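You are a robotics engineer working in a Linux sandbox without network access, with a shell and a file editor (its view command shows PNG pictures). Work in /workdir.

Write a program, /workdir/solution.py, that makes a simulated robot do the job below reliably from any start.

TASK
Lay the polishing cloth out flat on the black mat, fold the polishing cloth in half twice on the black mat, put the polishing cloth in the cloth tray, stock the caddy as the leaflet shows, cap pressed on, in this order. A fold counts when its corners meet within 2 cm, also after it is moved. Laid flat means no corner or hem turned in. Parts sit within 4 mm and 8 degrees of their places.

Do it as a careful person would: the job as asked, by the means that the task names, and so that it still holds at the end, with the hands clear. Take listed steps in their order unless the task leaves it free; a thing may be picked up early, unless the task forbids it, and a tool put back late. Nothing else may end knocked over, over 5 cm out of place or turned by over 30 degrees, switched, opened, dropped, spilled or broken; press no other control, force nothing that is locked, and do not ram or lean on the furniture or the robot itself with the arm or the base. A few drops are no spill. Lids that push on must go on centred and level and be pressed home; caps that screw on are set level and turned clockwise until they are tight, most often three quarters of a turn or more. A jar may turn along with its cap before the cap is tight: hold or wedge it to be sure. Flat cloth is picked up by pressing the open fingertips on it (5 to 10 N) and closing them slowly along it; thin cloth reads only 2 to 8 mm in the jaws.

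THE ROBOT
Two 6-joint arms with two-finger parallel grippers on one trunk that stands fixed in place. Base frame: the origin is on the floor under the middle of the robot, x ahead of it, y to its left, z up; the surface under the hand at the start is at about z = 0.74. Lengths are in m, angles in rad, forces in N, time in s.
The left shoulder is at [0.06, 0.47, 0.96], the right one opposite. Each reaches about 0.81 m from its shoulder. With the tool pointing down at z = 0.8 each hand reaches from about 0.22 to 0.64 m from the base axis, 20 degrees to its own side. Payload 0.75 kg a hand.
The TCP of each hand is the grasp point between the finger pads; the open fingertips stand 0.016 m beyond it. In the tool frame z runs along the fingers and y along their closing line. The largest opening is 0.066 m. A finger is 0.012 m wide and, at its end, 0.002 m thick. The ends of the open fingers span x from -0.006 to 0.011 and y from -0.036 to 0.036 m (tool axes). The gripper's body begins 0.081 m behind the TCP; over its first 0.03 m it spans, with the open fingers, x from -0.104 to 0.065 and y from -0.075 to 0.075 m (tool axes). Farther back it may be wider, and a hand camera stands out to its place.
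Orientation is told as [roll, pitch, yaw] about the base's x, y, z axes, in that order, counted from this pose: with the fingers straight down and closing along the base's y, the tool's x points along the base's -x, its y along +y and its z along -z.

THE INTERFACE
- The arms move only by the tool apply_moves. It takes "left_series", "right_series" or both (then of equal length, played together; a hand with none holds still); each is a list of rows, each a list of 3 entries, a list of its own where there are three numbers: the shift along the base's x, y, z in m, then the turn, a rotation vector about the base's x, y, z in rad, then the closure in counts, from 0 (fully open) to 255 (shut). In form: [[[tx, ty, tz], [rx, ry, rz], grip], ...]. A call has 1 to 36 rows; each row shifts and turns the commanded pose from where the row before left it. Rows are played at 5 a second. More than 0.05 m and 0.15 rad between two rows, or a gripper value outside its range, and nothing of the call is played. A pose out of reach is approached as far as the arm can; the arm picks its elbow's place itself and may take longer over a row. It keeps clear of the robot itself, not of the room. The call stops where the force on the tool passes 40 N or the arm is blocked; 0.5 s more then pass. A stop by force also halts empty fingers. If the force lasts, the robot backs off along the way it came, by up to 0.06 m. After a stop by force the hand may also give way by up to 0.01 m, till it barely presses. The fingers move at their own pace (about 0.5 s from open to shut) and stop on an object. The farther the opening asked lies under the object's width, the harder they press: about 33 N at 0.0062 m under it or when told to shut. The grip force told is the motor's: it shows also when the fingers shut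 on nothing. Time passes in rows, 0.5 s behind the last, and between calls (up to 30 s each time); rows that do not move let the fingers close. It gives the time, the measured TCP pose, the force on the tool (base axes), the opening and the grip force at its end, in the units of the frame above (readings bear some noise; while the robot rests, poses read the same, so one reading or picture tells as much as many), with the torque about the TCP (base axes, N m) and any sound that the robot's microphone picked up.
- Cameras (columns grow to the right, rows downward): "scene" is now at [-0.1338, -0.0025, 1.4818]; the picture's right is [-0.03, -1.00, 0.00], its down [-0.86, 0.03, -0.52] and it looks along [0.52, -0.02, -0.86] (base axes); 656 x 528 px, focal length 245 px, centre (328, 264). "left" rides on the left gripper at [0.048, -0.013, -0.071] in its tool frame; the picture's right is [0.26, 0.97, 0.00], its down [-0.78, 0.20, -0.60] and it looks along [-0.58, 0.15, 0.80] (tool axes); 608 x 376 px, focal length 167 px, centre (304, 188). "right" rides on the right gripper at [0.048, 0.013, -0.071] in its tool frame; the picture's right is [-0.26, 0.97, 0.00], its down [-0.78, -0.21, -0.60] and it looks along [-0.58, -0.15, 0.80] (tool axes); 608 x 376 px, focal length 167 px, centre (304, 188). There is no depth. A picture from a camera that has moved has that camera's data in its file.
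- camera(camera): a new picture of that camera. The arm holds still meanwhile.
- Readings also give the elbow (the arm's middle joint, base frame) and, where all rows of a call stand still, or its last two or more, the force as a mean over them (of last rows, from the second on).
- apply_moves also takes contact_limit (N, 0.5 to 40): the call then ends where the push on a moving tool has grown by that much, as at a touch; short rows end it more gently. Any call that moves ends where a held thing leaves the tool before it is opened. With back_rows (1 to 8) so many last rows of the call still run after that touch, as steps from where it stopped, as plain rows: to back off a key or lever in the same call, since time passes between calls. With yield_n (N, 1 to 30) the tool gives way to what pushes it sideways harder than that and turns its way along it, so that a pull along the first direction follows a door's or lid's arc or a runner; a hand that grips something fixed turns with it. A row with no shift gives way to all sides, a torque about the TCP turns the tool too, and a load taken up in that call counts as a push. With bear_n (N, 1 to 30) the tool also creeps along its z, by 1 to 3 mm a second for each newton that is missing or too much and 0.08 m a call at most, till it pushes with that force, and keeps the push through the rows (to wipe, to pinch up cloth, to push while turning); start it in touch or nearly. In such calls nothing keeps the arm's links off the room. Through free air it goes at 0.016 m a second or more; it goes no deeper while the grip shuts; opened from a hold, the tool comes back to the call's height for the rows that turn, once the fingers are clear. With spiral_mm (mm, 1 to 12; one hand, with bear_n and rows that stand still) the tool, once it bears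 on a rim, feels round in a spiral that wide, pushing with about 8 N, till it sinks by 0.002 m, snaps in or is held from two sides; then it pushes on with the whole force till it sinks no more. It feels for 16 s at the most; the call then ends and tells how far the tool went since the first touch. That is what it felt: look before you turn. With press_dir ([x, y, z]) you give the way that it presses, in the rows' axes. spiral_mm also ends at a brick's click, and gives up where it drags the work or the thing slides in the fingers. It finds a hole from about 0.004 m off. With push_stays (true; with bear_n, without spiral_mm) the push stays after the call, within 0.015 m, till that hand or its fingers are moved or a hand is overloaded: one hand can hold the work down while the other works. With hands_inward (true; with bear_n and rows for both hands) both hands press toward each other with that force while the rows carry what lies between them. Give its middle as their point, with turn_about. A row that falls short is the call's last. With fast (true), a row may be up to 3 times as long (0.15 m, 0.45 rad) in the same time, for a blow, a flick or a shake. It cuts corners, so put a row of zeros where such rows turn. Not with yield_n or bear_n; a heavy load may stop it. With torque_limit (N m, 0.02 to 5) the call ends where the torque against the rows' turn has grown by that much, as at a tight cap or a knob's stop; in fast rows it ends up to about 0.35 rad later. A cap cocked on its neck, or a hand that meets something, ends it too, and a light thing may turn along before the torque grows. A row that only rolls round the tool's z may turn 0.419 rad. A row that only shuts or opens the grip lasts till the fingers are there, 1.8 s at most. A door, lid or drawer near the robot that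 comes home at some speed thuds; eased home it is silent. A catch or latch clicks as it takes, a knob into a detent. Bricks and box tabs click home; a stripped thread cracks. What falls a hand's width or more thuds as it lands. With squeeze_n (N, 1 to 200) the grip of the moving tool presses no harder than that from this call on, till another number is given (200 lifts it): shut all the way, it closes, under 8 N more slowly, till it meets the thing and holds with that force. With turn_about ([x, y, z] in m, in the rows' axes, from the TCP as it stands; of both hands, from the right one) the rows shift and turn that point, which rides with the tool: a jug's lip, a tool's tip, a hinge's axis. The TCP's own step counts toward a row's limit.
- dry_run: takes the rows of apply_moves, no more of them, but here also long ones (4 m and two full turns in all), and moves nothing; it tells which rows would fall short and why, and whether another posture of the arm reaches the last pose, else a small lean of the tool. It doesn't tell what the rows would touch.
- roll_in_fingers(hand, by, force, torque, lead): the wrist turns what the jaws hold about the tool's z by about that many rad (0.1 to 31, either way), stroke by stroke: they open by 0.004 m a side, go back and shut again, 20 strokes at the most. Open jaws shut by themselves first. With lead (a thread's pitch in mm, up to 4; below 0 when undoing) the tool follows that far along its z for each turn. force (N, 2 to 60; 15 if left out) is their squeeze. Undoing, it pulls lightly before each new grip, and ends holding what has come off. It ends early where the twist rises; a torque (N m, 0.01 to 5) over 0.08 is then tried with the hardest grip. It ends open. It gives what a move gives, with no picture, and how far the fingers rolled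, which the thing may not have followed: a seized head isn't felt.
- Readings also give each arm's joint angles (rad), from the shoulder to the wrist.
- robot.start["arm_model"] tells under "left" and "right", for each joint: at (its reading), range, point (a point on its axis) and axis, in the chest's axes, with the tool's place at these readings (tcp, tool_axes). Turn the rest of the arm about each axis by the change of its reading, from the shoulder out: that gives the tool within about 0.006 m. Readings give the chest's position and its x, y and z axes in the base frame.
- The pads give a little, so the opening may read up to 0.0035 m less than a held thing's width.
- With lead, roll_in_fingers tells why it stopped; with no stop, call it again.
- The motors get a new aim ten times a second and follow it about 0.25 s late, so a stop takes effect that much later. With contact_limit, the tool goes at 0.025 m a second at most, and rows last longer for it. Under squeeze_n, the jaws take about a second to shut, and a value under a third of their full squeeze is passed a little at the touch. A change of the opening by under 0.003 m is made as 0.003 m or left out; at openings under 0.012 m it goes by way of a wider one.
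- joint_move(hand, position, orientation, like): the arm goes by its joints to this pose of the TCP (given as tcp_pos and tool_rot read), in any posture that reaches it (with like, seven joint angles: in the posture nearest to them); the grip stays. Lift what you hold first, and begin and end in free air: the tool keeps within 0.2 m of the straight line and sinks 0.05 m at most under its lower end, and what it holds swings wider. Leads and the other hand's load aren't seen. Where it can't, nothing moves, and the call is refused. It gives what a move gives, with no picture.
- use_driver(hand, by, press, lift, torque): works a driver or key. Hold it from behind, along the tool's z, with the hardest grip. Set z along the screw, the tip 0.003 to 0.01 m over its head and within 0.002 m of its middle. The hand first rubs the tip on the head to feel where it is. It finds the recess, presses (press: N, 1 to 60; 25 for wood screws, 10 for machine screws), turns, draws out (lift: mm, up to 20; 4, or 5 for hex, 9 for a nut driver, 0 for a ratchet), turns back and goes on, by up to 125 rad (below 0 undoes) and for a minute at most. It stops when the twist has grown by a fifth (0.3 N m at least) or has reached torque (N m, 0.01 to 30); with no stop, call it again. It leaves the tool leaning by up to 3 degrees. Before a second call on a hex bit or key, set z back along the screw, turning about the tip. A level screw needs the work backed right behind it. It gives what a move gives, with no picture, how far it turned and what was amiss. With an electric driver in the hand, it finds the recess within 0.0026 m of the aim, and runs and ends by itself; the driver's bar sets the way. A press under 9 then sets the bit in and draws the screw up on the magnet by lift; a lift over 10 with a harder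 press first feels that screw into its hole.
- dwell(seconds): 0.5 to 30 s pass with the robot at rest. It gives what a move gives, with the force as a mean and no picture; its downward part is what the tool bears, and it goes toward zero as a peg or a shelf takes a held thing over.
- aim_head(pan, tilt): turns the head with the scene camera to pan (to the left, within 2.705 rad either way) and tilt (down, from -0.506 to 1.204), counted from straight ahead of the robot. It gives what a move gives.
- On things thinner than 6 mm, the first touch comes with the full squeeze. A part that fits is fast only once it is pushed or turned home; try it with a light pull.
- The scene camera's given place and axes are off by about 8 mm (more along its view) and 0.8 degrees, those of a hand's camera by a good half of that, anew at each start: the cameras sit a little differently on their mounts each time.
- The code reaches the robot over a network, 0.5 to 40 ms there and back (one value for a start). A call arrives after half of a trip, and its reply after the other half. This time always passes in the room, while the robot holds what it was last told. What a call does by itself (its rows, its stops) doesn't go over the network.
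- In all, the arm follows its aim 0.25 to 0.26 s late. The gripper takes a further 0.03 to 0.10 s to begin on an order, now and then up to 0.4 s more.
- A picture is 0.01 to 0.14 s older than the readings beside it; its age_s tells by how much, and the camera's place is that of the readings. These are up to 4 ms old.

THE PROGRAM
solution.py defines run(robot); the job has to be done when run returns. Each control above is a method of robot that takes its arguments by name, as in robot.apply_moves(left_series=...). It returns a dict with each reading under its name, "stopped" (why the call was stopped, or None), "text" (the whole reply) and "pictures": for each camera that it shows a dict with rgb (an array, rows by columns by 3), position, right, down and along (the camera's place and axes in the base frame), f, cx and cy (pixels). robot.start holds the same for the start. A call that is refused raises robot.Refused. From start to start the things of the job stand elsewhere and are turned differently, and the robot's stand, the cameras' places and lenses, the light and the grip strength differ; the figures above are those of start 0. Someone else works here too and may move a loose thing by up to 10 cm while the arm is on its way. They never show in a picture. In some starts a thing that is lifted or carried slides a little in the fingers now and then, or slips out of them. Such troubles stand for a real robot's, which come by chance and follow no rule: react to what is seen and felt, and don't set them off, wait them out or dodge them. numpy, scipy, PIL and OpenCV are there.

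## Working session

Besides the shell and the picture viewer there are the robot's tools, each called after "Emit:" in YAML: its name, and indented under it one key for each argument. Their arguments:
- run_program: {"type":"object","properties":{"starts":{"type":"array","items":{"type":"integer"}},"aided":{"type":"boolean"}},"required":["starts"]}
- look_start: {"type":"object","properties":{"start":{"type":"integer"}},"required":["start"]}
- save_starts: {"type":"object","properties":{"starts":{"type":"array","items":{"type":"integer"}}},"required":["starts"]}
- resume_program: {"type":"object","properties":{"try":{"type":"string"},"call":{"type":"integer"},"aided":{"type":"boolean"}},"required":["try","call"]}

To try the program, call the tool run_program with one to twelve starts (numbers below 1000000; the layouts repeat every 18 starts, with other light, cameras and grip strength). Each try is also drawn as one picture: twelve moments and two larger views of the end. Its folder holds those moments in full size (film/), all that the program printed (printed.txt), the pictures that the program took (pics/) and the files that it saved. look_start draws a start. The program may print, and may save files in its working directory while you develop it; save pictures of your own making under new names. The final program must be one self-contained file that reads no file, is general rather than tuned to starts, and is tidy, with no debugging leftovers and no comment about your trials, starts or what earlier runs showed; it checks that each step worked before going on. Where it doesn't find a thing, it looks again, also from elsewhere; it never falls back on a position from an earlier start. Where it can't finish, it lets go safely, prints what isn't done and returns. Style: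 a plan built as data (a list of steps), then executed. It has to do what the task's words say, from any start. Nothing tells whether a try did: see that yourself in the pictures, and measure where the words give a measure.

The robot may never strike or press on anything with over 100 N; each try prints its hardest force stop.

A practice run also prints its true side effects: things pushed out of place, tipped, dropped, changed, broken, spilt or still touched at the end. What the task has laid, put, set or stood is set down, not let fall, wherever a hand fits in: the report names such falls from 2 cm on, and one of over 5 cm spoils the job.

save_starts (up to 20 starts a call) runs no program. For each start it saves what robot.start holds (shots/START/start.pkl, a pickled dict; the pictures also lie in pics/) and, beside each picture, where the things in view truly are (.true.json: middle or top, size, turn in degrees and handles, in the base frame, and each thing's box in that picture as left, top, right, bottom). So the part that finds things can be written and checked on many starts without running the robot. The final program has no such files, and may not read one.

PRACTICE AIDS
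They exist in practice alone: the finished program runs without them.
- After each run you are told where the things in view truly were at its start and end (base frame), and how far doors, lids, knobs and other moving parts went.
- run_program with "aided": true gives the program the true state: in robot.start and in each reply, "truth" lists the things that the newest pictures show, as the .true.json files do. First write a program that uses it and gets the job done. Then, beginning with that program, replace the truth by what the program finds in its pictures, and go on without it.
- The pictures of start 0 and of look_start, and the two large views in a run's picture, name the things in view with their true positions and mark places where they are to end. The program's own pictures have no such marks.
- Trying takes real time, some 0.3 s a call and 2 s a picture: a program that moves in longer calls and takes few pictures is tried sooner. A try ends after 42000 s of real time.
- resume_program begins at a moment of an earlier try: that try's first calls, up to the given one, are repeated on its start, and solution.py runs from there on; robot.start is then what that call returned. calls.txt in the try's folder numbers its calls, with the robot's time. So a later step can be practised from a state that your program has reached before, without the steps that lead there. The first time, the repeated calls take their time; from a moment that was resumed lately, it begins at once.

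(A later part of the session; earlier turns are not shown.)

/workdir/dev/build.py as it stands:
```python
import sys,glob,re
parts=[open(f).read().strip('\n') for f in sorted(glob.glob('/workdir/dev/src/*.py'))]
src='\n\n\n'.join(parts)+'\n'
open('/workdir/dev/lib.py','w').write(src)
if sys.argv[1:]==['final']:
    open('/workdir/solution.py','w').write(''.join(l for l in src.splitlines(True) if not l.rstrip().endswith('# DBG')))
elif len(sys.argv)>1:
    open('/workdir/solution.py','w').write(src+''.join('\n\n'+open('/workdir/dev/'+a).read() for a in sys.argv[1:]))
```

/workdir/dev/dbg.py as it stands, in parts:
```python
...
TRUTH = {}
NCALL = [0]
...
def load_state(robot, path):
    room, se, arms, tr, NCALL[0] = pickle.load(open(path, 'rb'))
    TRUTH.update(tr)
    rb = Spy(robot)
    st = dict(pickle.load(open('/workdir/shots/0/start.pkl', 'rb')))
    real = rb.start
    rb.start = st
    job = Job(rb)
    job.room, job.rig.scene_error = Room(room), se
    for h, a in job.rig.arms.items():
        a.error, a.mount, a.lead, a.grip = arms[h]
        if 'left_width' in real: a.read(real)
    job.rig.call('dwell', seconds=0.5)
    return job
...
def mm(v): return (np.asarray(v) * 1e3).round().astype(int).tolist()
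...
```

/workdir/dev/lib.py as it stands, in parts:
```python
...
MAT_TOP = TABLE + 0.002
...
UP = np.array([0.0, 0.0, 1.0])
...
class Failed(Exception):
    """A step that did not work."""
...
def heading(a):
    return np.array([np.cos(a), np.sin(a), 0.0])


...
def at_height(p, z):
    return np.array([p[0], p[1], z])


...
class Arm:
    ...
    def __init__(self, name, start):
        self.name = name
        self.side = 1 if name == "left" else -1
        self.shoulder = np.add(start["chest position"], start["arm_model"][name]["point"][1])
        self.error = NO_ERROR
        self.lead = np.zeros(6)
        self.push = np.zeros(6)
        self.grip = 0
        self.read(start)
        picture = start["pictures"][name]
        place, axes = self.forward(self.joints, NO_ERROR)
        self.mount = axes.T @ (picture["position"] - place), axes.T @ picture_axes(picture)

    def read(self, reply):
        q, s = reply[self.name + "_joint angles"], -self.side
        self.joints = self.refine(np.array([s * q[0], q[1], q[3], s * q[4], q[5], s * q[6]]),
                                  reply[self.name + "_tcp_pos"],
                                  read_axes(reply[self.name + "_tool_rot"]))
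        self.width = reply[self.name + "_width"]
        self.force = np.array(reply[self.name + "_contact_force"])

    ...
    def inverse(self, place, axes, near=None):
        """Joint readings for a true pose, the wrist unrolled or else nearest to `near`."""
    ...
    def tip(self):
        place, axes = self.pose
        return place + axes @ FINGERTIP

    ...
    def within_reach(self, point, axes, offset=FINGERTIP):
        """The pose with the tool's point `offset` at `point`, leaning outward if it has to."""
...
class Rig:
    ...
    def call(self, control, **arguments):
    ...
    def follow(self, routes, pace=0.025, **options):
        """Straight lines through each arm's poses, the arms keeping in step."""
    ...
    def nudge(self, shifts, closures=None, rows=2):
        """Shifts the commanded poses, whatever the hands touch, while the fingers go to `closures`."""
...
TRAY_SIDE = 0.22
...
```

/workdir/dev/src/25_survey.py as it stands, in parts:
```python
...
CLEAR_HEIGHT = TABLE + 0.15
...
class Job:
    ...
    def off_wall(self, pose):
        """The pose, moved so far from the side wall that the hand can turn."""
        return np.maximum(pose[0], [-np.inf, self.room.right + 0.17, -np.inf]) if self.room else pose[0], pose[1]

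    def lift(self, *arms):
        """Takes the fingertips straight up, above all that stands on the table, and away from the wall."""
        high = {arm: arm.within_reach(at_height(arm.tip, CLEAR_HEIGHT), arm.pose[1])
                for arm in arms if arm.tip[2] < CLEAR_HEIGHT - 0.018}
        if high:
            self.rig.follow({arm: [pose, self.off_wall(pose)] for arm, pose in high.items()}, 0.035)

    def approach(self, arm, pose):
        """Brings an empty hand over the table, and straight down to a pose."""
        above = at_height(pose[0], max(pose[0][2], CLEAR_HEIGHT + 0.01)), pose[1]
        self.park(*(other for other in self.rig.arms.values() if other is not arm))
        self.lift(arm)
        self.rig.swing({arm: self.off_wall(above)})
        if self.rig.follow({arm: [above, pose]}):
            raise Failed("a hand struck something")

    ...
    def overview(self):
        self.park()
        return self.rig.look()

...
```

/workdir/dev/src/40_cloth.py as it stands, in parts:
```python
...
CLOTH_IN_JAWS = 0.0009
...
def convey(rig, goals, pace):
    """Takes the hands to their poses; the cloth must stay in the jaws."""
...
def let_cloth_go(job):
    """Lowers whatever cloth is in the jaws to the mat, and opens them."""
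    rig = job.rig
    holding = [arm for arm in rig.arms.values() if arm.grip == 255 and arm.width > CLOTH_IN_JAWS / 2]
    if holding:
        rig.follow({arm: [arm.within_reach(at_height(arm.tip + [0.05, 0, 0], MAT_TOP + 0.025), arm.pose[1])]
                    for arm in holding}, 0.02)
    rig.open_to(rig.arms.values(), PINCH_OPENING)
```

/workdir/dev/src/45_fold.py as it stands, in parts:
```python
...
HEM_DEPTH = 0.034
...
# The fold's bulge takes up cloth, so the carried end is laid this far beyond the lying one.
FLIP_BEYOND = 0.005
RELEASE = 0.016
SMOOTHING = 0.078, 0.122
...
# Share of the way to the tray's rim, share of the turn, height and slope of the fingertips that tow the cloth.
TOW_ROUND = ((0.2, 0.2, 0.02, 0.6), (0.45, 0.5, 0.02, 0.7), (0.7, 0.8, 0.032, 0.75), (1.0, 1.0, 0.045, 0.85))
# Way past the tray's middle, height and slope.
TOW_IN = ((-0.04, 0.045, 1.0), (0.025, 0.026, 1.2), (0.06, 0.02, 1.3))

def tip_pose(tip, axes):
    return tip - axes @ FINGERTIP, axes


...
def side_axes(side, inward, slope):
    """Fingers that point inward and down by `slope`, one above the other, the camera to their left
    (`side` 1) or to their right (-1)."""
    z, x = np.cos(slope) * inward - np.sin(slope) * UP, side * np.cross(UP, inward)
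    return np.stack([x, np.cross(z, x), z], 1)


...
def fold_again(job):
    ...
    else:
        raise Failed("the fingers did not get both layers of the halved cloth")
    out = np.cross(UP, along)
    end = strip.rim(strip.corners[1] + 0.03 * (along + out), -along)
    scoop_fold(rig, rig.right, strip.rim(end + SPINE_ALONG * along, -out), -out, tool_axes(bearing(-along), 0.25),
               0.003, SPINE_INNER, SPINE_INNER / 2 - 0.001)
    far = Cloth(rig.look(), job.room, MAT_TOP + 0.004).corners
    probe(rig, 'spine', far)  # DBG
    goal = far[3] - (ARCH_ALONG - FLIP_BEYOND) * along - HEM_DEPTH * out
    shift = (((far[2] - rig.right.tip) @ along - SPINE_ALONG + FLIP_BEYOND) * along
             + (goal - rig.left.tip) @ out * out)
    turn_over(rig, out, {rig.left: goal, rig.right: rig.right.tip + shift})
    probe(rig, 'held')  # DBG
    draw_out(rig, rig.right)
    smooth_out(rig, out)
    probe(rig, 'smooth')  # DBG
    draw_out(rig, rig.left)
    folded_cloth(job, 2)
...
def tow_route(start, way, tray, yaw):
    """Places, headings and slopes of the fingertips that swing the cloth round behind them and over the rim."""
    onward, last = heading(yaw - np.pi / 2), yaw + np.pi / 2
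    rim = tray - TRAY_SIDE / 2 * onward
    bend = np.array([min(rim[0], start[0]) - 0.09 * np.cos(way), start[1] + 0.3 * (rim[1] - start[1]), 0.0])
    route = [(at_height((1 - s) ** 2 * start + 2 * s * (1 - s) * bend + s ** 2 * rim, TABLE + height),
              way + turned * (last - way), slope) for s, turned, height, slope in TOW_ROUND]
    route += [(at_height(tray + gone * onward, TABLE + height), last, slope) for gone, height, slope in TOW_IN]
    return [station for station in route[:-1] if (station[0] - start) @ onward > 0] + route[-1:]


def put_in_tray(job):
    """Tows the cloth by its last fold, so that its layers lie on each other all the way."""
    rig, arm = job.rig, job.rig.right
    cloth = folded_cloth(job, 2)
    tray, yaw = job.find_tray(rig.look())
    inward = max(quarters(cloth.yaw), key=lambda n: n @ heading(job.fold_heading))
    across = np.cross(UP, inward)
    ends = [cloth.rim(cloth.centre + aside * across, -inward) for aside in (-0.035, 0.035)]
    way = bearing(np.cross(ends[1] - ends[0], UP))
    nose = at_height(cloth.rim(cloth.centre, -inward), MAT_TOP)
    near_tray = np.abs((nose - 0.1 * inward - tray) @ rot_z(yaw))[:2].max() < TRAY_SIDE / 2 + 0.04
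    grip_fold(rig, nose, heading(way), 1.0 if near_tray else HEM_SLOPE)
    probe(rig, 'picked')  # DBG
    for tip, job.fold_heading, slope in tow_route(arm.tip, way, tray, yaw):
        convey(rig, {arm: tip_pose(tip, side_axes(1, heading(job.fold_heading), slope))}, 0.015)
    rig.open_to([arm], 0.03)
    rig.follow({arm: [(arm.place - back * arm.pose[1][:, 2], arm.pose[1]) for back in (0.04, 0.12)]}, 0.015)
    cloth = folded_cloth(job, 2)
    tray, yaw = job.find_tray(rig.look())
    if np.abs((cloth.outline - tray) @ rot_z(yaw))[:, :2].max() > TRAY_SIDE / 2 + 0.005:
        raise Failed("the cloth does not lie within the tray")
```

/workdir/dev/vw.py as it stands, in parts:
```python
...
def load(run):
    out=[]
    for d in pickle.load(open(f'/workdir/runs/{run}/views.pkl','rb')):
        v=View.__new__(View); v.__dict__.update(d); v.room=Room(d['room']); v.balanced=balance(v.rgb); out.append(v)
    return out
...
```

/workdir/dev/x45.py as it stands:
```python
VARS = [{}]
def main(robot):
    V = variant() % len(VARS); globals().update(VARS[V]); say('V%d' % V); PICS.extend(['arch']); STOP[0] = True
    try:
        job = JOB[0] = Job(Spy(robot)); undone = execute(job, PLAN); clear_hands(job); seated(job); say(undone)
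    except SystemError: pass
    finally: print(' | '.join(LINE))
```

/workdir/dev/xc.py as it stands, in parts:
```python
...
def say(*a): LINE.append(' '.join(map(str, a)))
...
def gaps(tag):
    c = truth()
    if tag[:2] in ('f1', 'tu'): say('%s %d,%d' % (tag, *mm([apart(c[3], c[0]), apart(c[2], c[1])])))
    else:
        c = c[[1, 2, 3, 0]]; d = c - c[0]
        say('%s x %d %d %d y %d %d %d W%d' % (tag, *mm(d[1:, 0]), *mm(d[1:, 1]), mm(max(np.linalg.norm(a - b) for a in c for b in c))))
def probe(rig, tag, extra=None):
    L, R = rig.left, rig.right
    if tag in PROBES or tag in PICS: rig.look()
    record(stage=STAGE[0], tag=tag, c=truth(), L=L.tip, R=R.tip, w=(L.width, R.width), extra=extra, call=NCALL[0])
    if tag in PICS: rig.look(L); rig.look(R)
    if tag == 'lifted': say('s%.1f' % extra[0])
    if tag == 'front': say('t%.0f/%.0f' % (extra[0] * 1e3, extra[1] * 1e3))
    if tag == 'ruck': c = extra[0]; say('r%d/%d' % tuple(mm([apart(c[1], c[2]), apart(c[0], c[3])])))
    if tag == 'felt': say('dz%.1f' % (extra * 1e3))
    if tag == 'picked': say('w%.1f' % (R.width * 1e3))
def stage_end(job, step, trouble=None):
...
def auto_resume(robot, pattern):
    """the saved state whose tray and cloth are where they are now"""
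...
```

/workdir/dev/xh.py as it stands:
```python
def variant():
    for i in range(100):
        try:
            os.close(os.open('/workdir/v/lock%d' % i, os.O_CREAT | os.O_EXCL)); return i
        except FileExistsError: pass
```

```bash
cd /workdir; python3 - <<'EOF'
p='dev/src/45_fold.py'; s=open(p).read()
s=s.replace("FLIP_BEYOND = 0.005\n","FLIP_BEYOND = 0.002\n# The fingers take the hems so far along as they are drawn out.\nHEM_DRAG = 0.003\n")
s=s.replace("along - HEM_DEPTH * out\n    shift","along - (HEM_DEPTH + HEM_DRAG) * out\n    shift")
s=s.replace("(0.025, 0.026, 1.2), (0.06, 0.02, 1.3))","(0.02, 0.026, 1.2), (0.054, 0.02, 1.3))")
s=s.replace("onward, last = heading(yaw - np.pi / 2), yaw + np.pi / 2\n","onward, last = heading(yaw - np.pi / 2), yaw + 1.45\n")
s=s.replace('''def put_in_tray(job):''','''def tow_pose(arm, tip, way, slope):
    """The fingers' pose at a station, turned less where the wrist would meet its end."""
    for less in np.arange(0.0, 0.6, 0.05):
        pose = tip_pose(tip, side_axes(1, heading(way - less), slope))
        joints = arm.inverse(*pose, arm.joints)
        if joints is not None and abs(joints[5]) < 2.9:
            return pose
    raise Failed("the tray is out of reach")


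def put_in_tray(job):''')
s=s.replace("convey(rig, {arm: tip_pose(tip, side_axes(1, heading(job.fold_heading), slope))}, 0.015)","convey(rig, {arm: tow_pose(arm, tip, job.fold_heading, slope)}, 0.015)\n        probe(rig, 'tow')  # DBG")
open(p,'w').write(s)
p='dev/src/25_survey.py'; s=open(p).read()
old=s[s.index("        high = {arm: arm.within_reach(at_height(arm.tip, CLEAR_HEIGHT)"):s.index("    def approach")]
new='''        low = [arm for arm in arms if arm.tip[2] < CLEAR_HEIGHT - 0.018]
        if not low:
            return
        try:
            high = {arm: arm.within_reach(at_height(arm.tip, CLEAR_HEIGHT), arm.pose[1]) for arm in low}
            self.rig.follow({arm: [pose, self.off_wall(pose)] for arm, pose in high.items()}, 0.035)
        except Failed:
            self.rig.nudge({arm: (CLEAR_HEIGHT - arm.tip[2]) * UP for arm in low}, rows=6)

'''
s=s.replace(old,new); open(p,'w').write(s)
p='dev/src/40_cloth.py'; s=open(p).read()
s=s.replace('''    """Lowers whatever cloth is in the jaws to the mat, and opens them."""
    rig = job.rig
    holding = [arm for arm in rig.arms.values() if arm.grip == 255 and arm.width > CLOTH_IN_JAWS / 2]
''','''    """Lowers whatever cloth hangs from the jaws to the mat, and opens them."""
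    rig = job.rig
    holding = [arm for arm in rig.arms.values()
               if arm.grip == 255 and arm.width > CLOTH_IN_JAWS / 2 and arm.tip[2] > MAT_TOP + 0.05]
''')
open(p,'w').write(s)
p='dev/xc.py'; s=open(p).read()
s=s.replace("    if tag == 'picked'","    if tag == 'tow' and tag in PROBES: say(mm(TRUTH['cloth tray']['centre'])[:2])\n    if tag == 'picked'")
open(p,'w').write(s)
EOF
cat dev/x51.py | tail -14; cat > dev/x54.py <<'EOF'
def main(robot):
    try:
        job = auto_resume(robot, '125_*'); STAGE[0] = 'tray'; PROBES.append('tow')
        put_in_tray(job); job.overview(); gaps('tray')
    finally: print(' | '.join(LINE))
EOF
rm -f v/lock*; python3 dev/build.py dbg.py xh.py xc.py x54.py
```

```text
    for k, r in enumerate(route):
        rig.follow({arm: [tip_pose(*r)]}, pace)
        if pics and k % 2 == 0: probe(rig, 'st'); say(short())
    rig.open_to([arm], 0.03)
    if pics: probe(rig, 'st')
    rig.follow({arm: [(arm.place - d * arm.pose[1][:, 2], arm.pose[1]) for d in (0.04, 0.12)]}, 0.015)
    job.overview(); gaps('tray'); record(stage='tray', tag='end', c=truth(), call=NCALL[0])
def main(robot):
    try:
        V = variant() % len(VARS); say('V%d' % V)
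        job = auto_resume(robot, '110_*'); STAGE[0] = 'tray'; PICS.append('st')
        job.overview(); gaps('f2'); record(stage='f2', tag='end', c=truth(), call=NCALL[0])
        to_tray(job, **{**D, **VARS[V]})
    finally: print(' | '.join(LINE))
```

Emit:
resume_program:
  try: "125_start463"
  call: 241
  aided: true

```text
start 463: the program ran to its end; ended at 388 s after 33 calls; force stops 0; side effects: lens cloth is still touched; picture: runs/126_start463/film.png
truly, at the start (base frame, m): polishing cloth middle [0.355, 0.367, 0.74], its own corners [[0.24, 0.557, 0.741], [0.191, 0.264, 0.702], [0.462, 0.185, 0.742], [0.533, 0.479, 0.741]], 100% lying open; black mat top [0.455, -0.05, 0.742], turned -90.0 degrees; cloth tray top [0.408, -0.308, 0.745], turned 87.0 degrees; cleaning caddy middle [0.537, 0.284, 0.756], turned -101.0 degrees; dropper bottle middle [0.512, -0.464, 0.78], turned 158.0 degrees; dust blower middle [0.656, -0.552, 0.797], turned 6.0 degrees; swab tube middle [0.441, -0.505, 0.78], turned -87.0 degrees; dropper cap middle [0.684, -0.435, 0.75], turned 91.0 degrees; cloth tray middle [0.408, -0.308, 0.753], turned 87.0 degrees
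truly, at the end (base frame, m): polishing cloth middle [0.407, -0.263, 0.76], its own corners [[0.354, -0.184, 0.757], [0.359, -0.188, 0.749], [0.358, -0.184, 0.753], [0.356, -0.183, 0.754]], 24% lying open; black mat top [0.455, -0.05, 0.742], turned -90.0 degrees; cloth tray top [0.416, -0.327, 0.745], turned 92.0 degrees; cleaning caddy middle [0.579, 0.277, 0.756], turned -102.0 degrees; dropper bottle middle [0.512, -0.464, 0.78], turned 158.0 degrees; dust blower middle [0.656, -0.552, 0.797], turned 6.0 degrees; swab tube middle [0.441, -0.505, 0.78], turned -87.0 degrees; dropper cap middle [0.684, -0.435, 0.75], turned 91.0 degrees; cloth tray middle [0.416, -0.328, 0.753], turned 92.0 degrees
w3.6 | [408, -308] | [411, -317] | [416, -328] | [416, -328] | [416, -328] | [416, -328] | [416, -328]
ERR Failed("a place is out of the right arm's reach") ['main:2457', 'put_in_tray:1494', 'follow:322']
```

View /workdir/runs/126_start463/film.png

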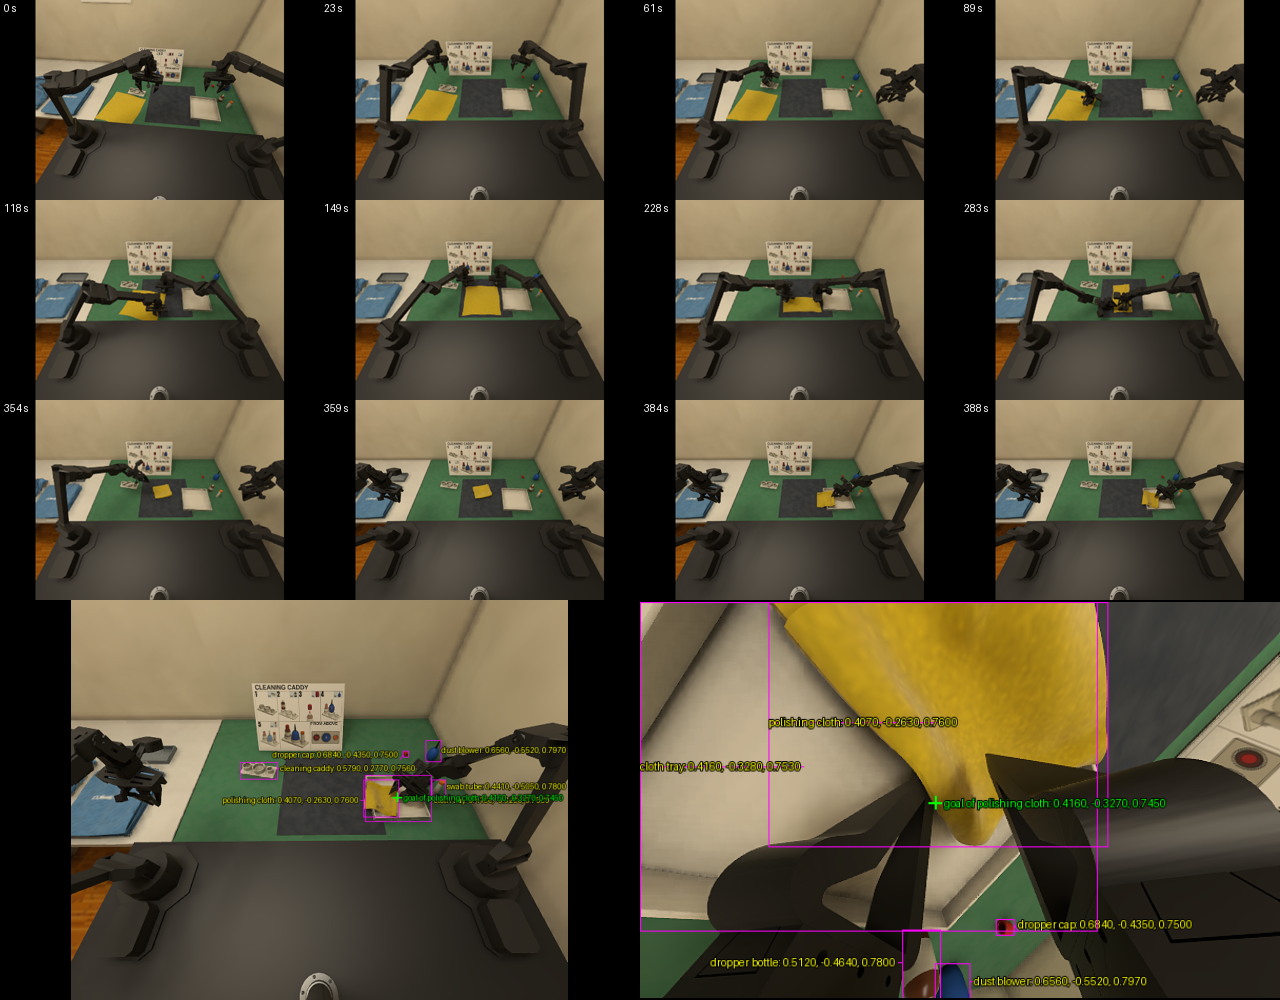

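```bash
cd /workdir; python3 - <<'EOF'
import pickle,numpy as np
np.set_printoptions(precision=3,suppress=True)
for r in pickle.load(open('runs/126_start463/res.pkl','rb')): print(r['tag'],r['R'],'%.1f'%(r['w'][1]*1e3),r['c'].mean(0))
EOF
```

```text
shape [ 0.2  -0.44  1.03] 3.7 [0.551 0.067 0.746]
picked [ 0.463 -0.047  0.76 ] 3.6 [0.548 0.068 0.746]
tow [ 0.415 -0.064  0.757] 3.6 [0.476 0.067 0.746]
tow [ 0.386 -0.096  0.764] 3.6 [0.4   0.048 0.746]
tow [ 0.381 -0.135  0.771] 3.6 [0.345 0.003 0.746]
tow [ 0.411 -0.186  0.786] 3.6 [ 0.335 -0.075  0.746]
tow [ 0.411 -0.257  0.788] 3.6 [ 0.34  -0.138  0.746]
tow [ 0.41  -0.296  0.773] 3.6 [ 0.359 -0.177  0.754]
tow [ 0.41  -0.297  0.774] 3.6 [ 0.359 -0.177  0.754]
```

```bash
cd /workdir; python3 - <<'EOF'
p='dev/src/45_fold.py'; s=open(p).read()
s=s.replace("TOW_ROUND = ((0.2, 0.2, 0.02, 0.6), (0.45, 0.5, 0.02, 0.7), (0.7, 0.8, 0.032, 0.75), (1.0, 1.0, 0.045, 0.85))","TOW_ROUND = ((0.2, 0.2, 0.025, 0.68), (0.45, 0.5, 0.032, 0.78), (0.7, 0.8, 0.04, 0.82), (1.0, 1.0, 0.045, 0.88))")
open(p,'w').write(s)
import pickle
st=pickle.load(open('shots/0/start.pkl','rb')); print(st['arm_model']['right']['range'],st['arm_model']['left']['range'])
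EOF
cat > dev/x54.py <<'EOF'
def main(robot):
    try:
        job = auto_resume(robot, '125_*'); STAGE[0] = 'tray'; PROBES.append('tow')
        rig = job.rig; call = rig.call
        def c2(control, **k):
            r = call(control, **k)
            if NCALL[0] > 258: print(NCALL[0], rig.right.tip, rig.right.joints, [l[:200] for l in r['text'].splitlines() if 'short' in l or 'reach' in l or 'row' in l])
            return r
        rig.call = c2
        put_in_tray(job); job.overview(); gaps('tray')
    finally: print(' | '.join(LINE))
EOF
rm -f v/lock*; python3 dev/build.py dbg.py xh.py xc.py x54.py
```

```text
[[-3.05433, 3.05433], [-1.81514, 1.22173], [0.0, 0.0], [0.03491, 3.10669], [-3.05433, 3.05433], [-1.8326, 2.19911], [-3.05433, 3.05433]] [[-3.05433, 3.05433], [-1.81514, 1.22173], [0.0, 0.0], [0.03491, 3.10669], [-3.05433, 3.05433], [-1.8326, 2.19911], [-3.05433, 3.05433]]
```

Emit:
resume_program:
  try: "125_start463"
  call: 241
  aided: true

```text
start 463: the program ran to its end; ended at 396 s after 33 calls; force stops 0; side effects: lens cloth is still touched; picture: runs/127_start463/film.png
truly, at the start (base frame, m): polishing cloth middle [0.355, 0.367, 0.74], its own corners [[0.24, 0.557, 0.741], [0.191, 0.264, 0.702], [0.462, 0.185, 0.742], [0.533, 0.479, 0.741]], 100% lying open; black mat top [0.455, -0.05, 0.742], turned -90.0 degrees; cloth tray top [0.408, -0.308, 0.745], turned 87.0 degrees; cleaning caddy middle [0.537, 0.284, 0.756], turned -101.0 degrees; dropper bottle middle [0.512, -0.464, 0.78], turned 158.0 degrees; dust blower middle [0.656, -0.552, 0.797], turned 6.0 degrees; swab tube middle [0.441, -0.505, 0.78], turned -87.0 degrees; dropper cap middle [0.684, -0.435, 0.75], turned 91.0 degrees; cloth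 tray middle [0.408, -0.308, 0.753], turned 87.0 degrees
truly, at the end (base frame, m): polishing cloth middle [0.403, -0.262, 0.756], its own corners [[0.347, -0.193, 0.787], [0.351, -0.193, 0.777], [0.35, -0.193, 0.781], [0.347, -0.192, 0.785]], 24% lying open; black mat top [0.455, -0.05, 0.742], turned -90.0 degrees; cloth tray top [0.408, -0.308, 0.745], turned 87.0 degrees; cleaning caddy middle [0.579, 0.277, 0.756], turned -102.0 degrees; dropper bottle middle [0.512, -0.464, 0.78], turned 158.0 degrees; dust blower middle [0.656, -0.552, 0.797], turned 6.0 degrees; swab tube middle [0.441, -0.505, 0.78], turned -87.0 degrees; dropper cap middle [0.684, -0.435, 0.75], turned 91.0 degrees; cloth tray middle [0.408, -0.308, 0.753], turned 87.0 degrees
260 [ 0.4166 -0.0647  0.7658] [ 1.004   0.669   1.9545  0.8924 -0.4791  1.0348] []
262 [ 0.3848 -0.097   0.7751] [ 0.8656  0.5221  2.1564 -0.0005 -0.3201  1.547 ] []
264 [ 0.3814 -0.1333  0.7815] [ 0.6505  0.4683  2.1867 -1.1925 -0.3913  2.2793] []
266 [ 0.4115 -0.1874  0.7866] [ 0.4198  0.482   2.0676 -1.922  -0.5961  2.6205] []
268 [ 0.4114 -0.2561  0.7863] [ 0.2932  0.4058  2.1331 -2.1764 -0.5993  2.7355] []
270 [ 0.409  -0.2948  0.7729] [ 0.2881  0.358   2.227  -2.2921 -0.4161  3.0584] []
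272 [ 0.4091 -0.2956  0.7731] [ 0.287   0.3563  2.2279 -2.2974 -0.4152  3.0617] ['right hand out of reach, approached as far as the arm can: row 3 (row 3: joint 6 at its end (1 is at the shoulder); short by 0.042 m and 0.14 rad)']
274 [ 0.4097 -0.2962  0.773 ] [ 0.2848  0.3565  2.23   -2.2845 -0.4117  3.0513] []
w3.7 | [408, -308] | [408, -308] | [408, -308] | [408, -308] | [408, -308] | [408, -308] | [408, -308]
ERR Failed("a place is out of the right arm's reach") ['main:2463', 'put_in_tray:1494', 'follow:322']
```

```bash
cd /workdir; python3 - <<'EOF'
p='dev/src/45_fold.py'; s=open(p).read()
old=s[s.index('    """The fingers\' pose at a station'):s.index('    raise Failed("the tray is out of reach")')]
new='''    """The fingers' pose at a station, less steep where the wrist would meet its end."""
    for less in np.arange(0.0, 0.5, 0.03):
        pose = tip_pose(tip, side_axes(1, heading(way), slope - less))
        joints = arm.inverse(*pose, arm.joints)
        if joints is not None and 0.0 < joints[5] < 2.9:
            return pose
'''
s=s.replace(old,new).replace("yaw + 1.45\n","yaw + 1.48\n")
s=s.replace("    rig.follow({arm: [(arm.place - back * arm.pose[1][:, 2], arm.pose[1]) for back in (0.04, 0.12)]}, 0.015)\n","    rig.nudge({arm: -0.12 * arm.pose[1][:, 2]}, rows=8)\n")
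open(p,'w').write(s)
EOF
rm -f v/lock*; python3 dev/build.py dbg.py xh.py xc.py x54.py
```

```text
(no output)
```

Emit:
resume_program:
  try: "125_start463"
  call: 241
  aided: true

```text
start 463: the program ran to its end; ended at 399 s after 39 calls; force stops 0; side effects: none; picture: runs/128_start463/film.png
truly, at the start (base frame, m): polishing cloth middle [0.355, 0.367, 0.74], its own corners [[0.24, 0.557, 0.741], [0.191, 0.264, 0.702], [0.462, 0.185, 0.742], [0.533, 0.479, 0.741]], 100% lying open; black mat top [0.455, -0.05, 0.742], turned -90.0 degrees; cloth tray top [0.408, -0.308, 0.745], turned 87.0 degrees; cleaning caddy middle [0.537, 0.284, 0.756], turned -101.0 degrees; dropper bottle middle [0.512, -0.464, 0.78], turned 158.0 degrees; dust blower middle [0.656, -0.552, 0.797], turned 6.0 degrees; swab tube middle [0.441, -0.505, 0.78], turned -87.0 degrees; dropper cap middle [0.684, -0.435, 0.75], turned 91.0 degrees; cloth tray middle [0.408, -0.308, 0.753], turned 87.0 degrees
truly, at the end (base frame, m): polishing cloth middle [0.395, -0.31, 0.75], its own corners [[0.325, -0.234, 0.752], [0.331, -0.237, 0.747], [0.33, -0.234, 0.749], [0.327, -0.232, 0.751]], 27% lying open; black mat top [0.455, -0.05, 0.742], turned -90.0 degrees; cloth tray top [0.408, -0.308, 0.745], turned 87.0 degrees; cleaning caddy middle [0.579, 0.277, 0.756], turned -102.0 degrees; dropper bottle middle [0.512, -0.464, 0.78], turned 158.0 degrees; dust blower middle [0.656, -0.552, 0.797], turned 6.0 degrees; swab tube middle [0.441, -0.505, 0.78], turned -87.0 degrees; dropper cap middle [0.684, -0.435, 0.75], turned 91.0 degrees; cloth tray middle [0.408, -0.308, 0.753], turned 87.0 degrees
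260 [ 0.4151 -0.0664  0.7641] [ 1.0038  0.67    1.9637  0.8723 -0.4843  1.0451] []
262 [ 0.3845 -0.0947  0.7743] [ 0.8635  0.5271  2.1496 -0.0405 -0.3174  1.5745] []
264 [ 0.3803 -0.1333  0.7812] [ 0.6434  0.4704  2.1805 -1.251  -0.4019  2.3118] []
266 [ 0.4116 -0.1863  0.7869] [ 0.4162  0.4889  2.0526 -1.9484 -0.6168  2.6233] []
268 [ 0.4122 -0.2562  0.7854] [ 0.289   0.4157  2.1182 -2.1954 -0.6169  2.7234] []
270 [ 0.4079 -0.3175  0.7681] [ 0.2082  0.403   2.1399 -2.5    -0.5934  2.8935] []
272 [ 0.4067 -0.3515  0.7606] [ 0.1335  0.401   2.1698 -2.5433 -0.575   2.8633] []
274 [ 0.4045 -0.3531  0.7595] [ 0.1334  0.4021  2.1703 -2.5619 -0.5796  2.8706] []
275 [ 0.3944 -0.3917  0.8652] [ 0.0093  0.1113  2.1346 -2.7489 -0.9319  2.9975] []
276 [ 0.3935 -0.391   0.8906] [ 0.0095  0.0596  2.1015 -2.7706 -1.0118  3.0385] []
277 [ 0.197  -0.4407  1.0127] [ 0.254  -0.7489  2.3056 -0.0832  1.5963  0.0761] []
w4.1 | [408, -308] | [408, -308] | [408, -308] | [408, -308] | [408, -308] | [408, -308] | [408, -308] | tray x -1 -4 -6 y 3 5 3 W8
```

```bash
cd /workdir; python3 - <<'EOF'
p='dev/src/45_fold.py'; s=open(p).read()
s=s.replace("""    rim = tray - TRAY_SIDE / 2 * onward
""","""    tray = tray + 0.008 * heading(yaw)
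    rim = tray - TRAY_SIDE / 2 * onward
""")
open(p,'w').write(s)
p='dev/x45.py'; s=open(p).read(); s=s.replace("PICS.extend(['arch']); ",""); open(p,'w').write(s)
EOF
rm -f v/lock*; python3 dev/build.py dbg.py xh.py xc.py x45.py
```

```text
(no output)
```

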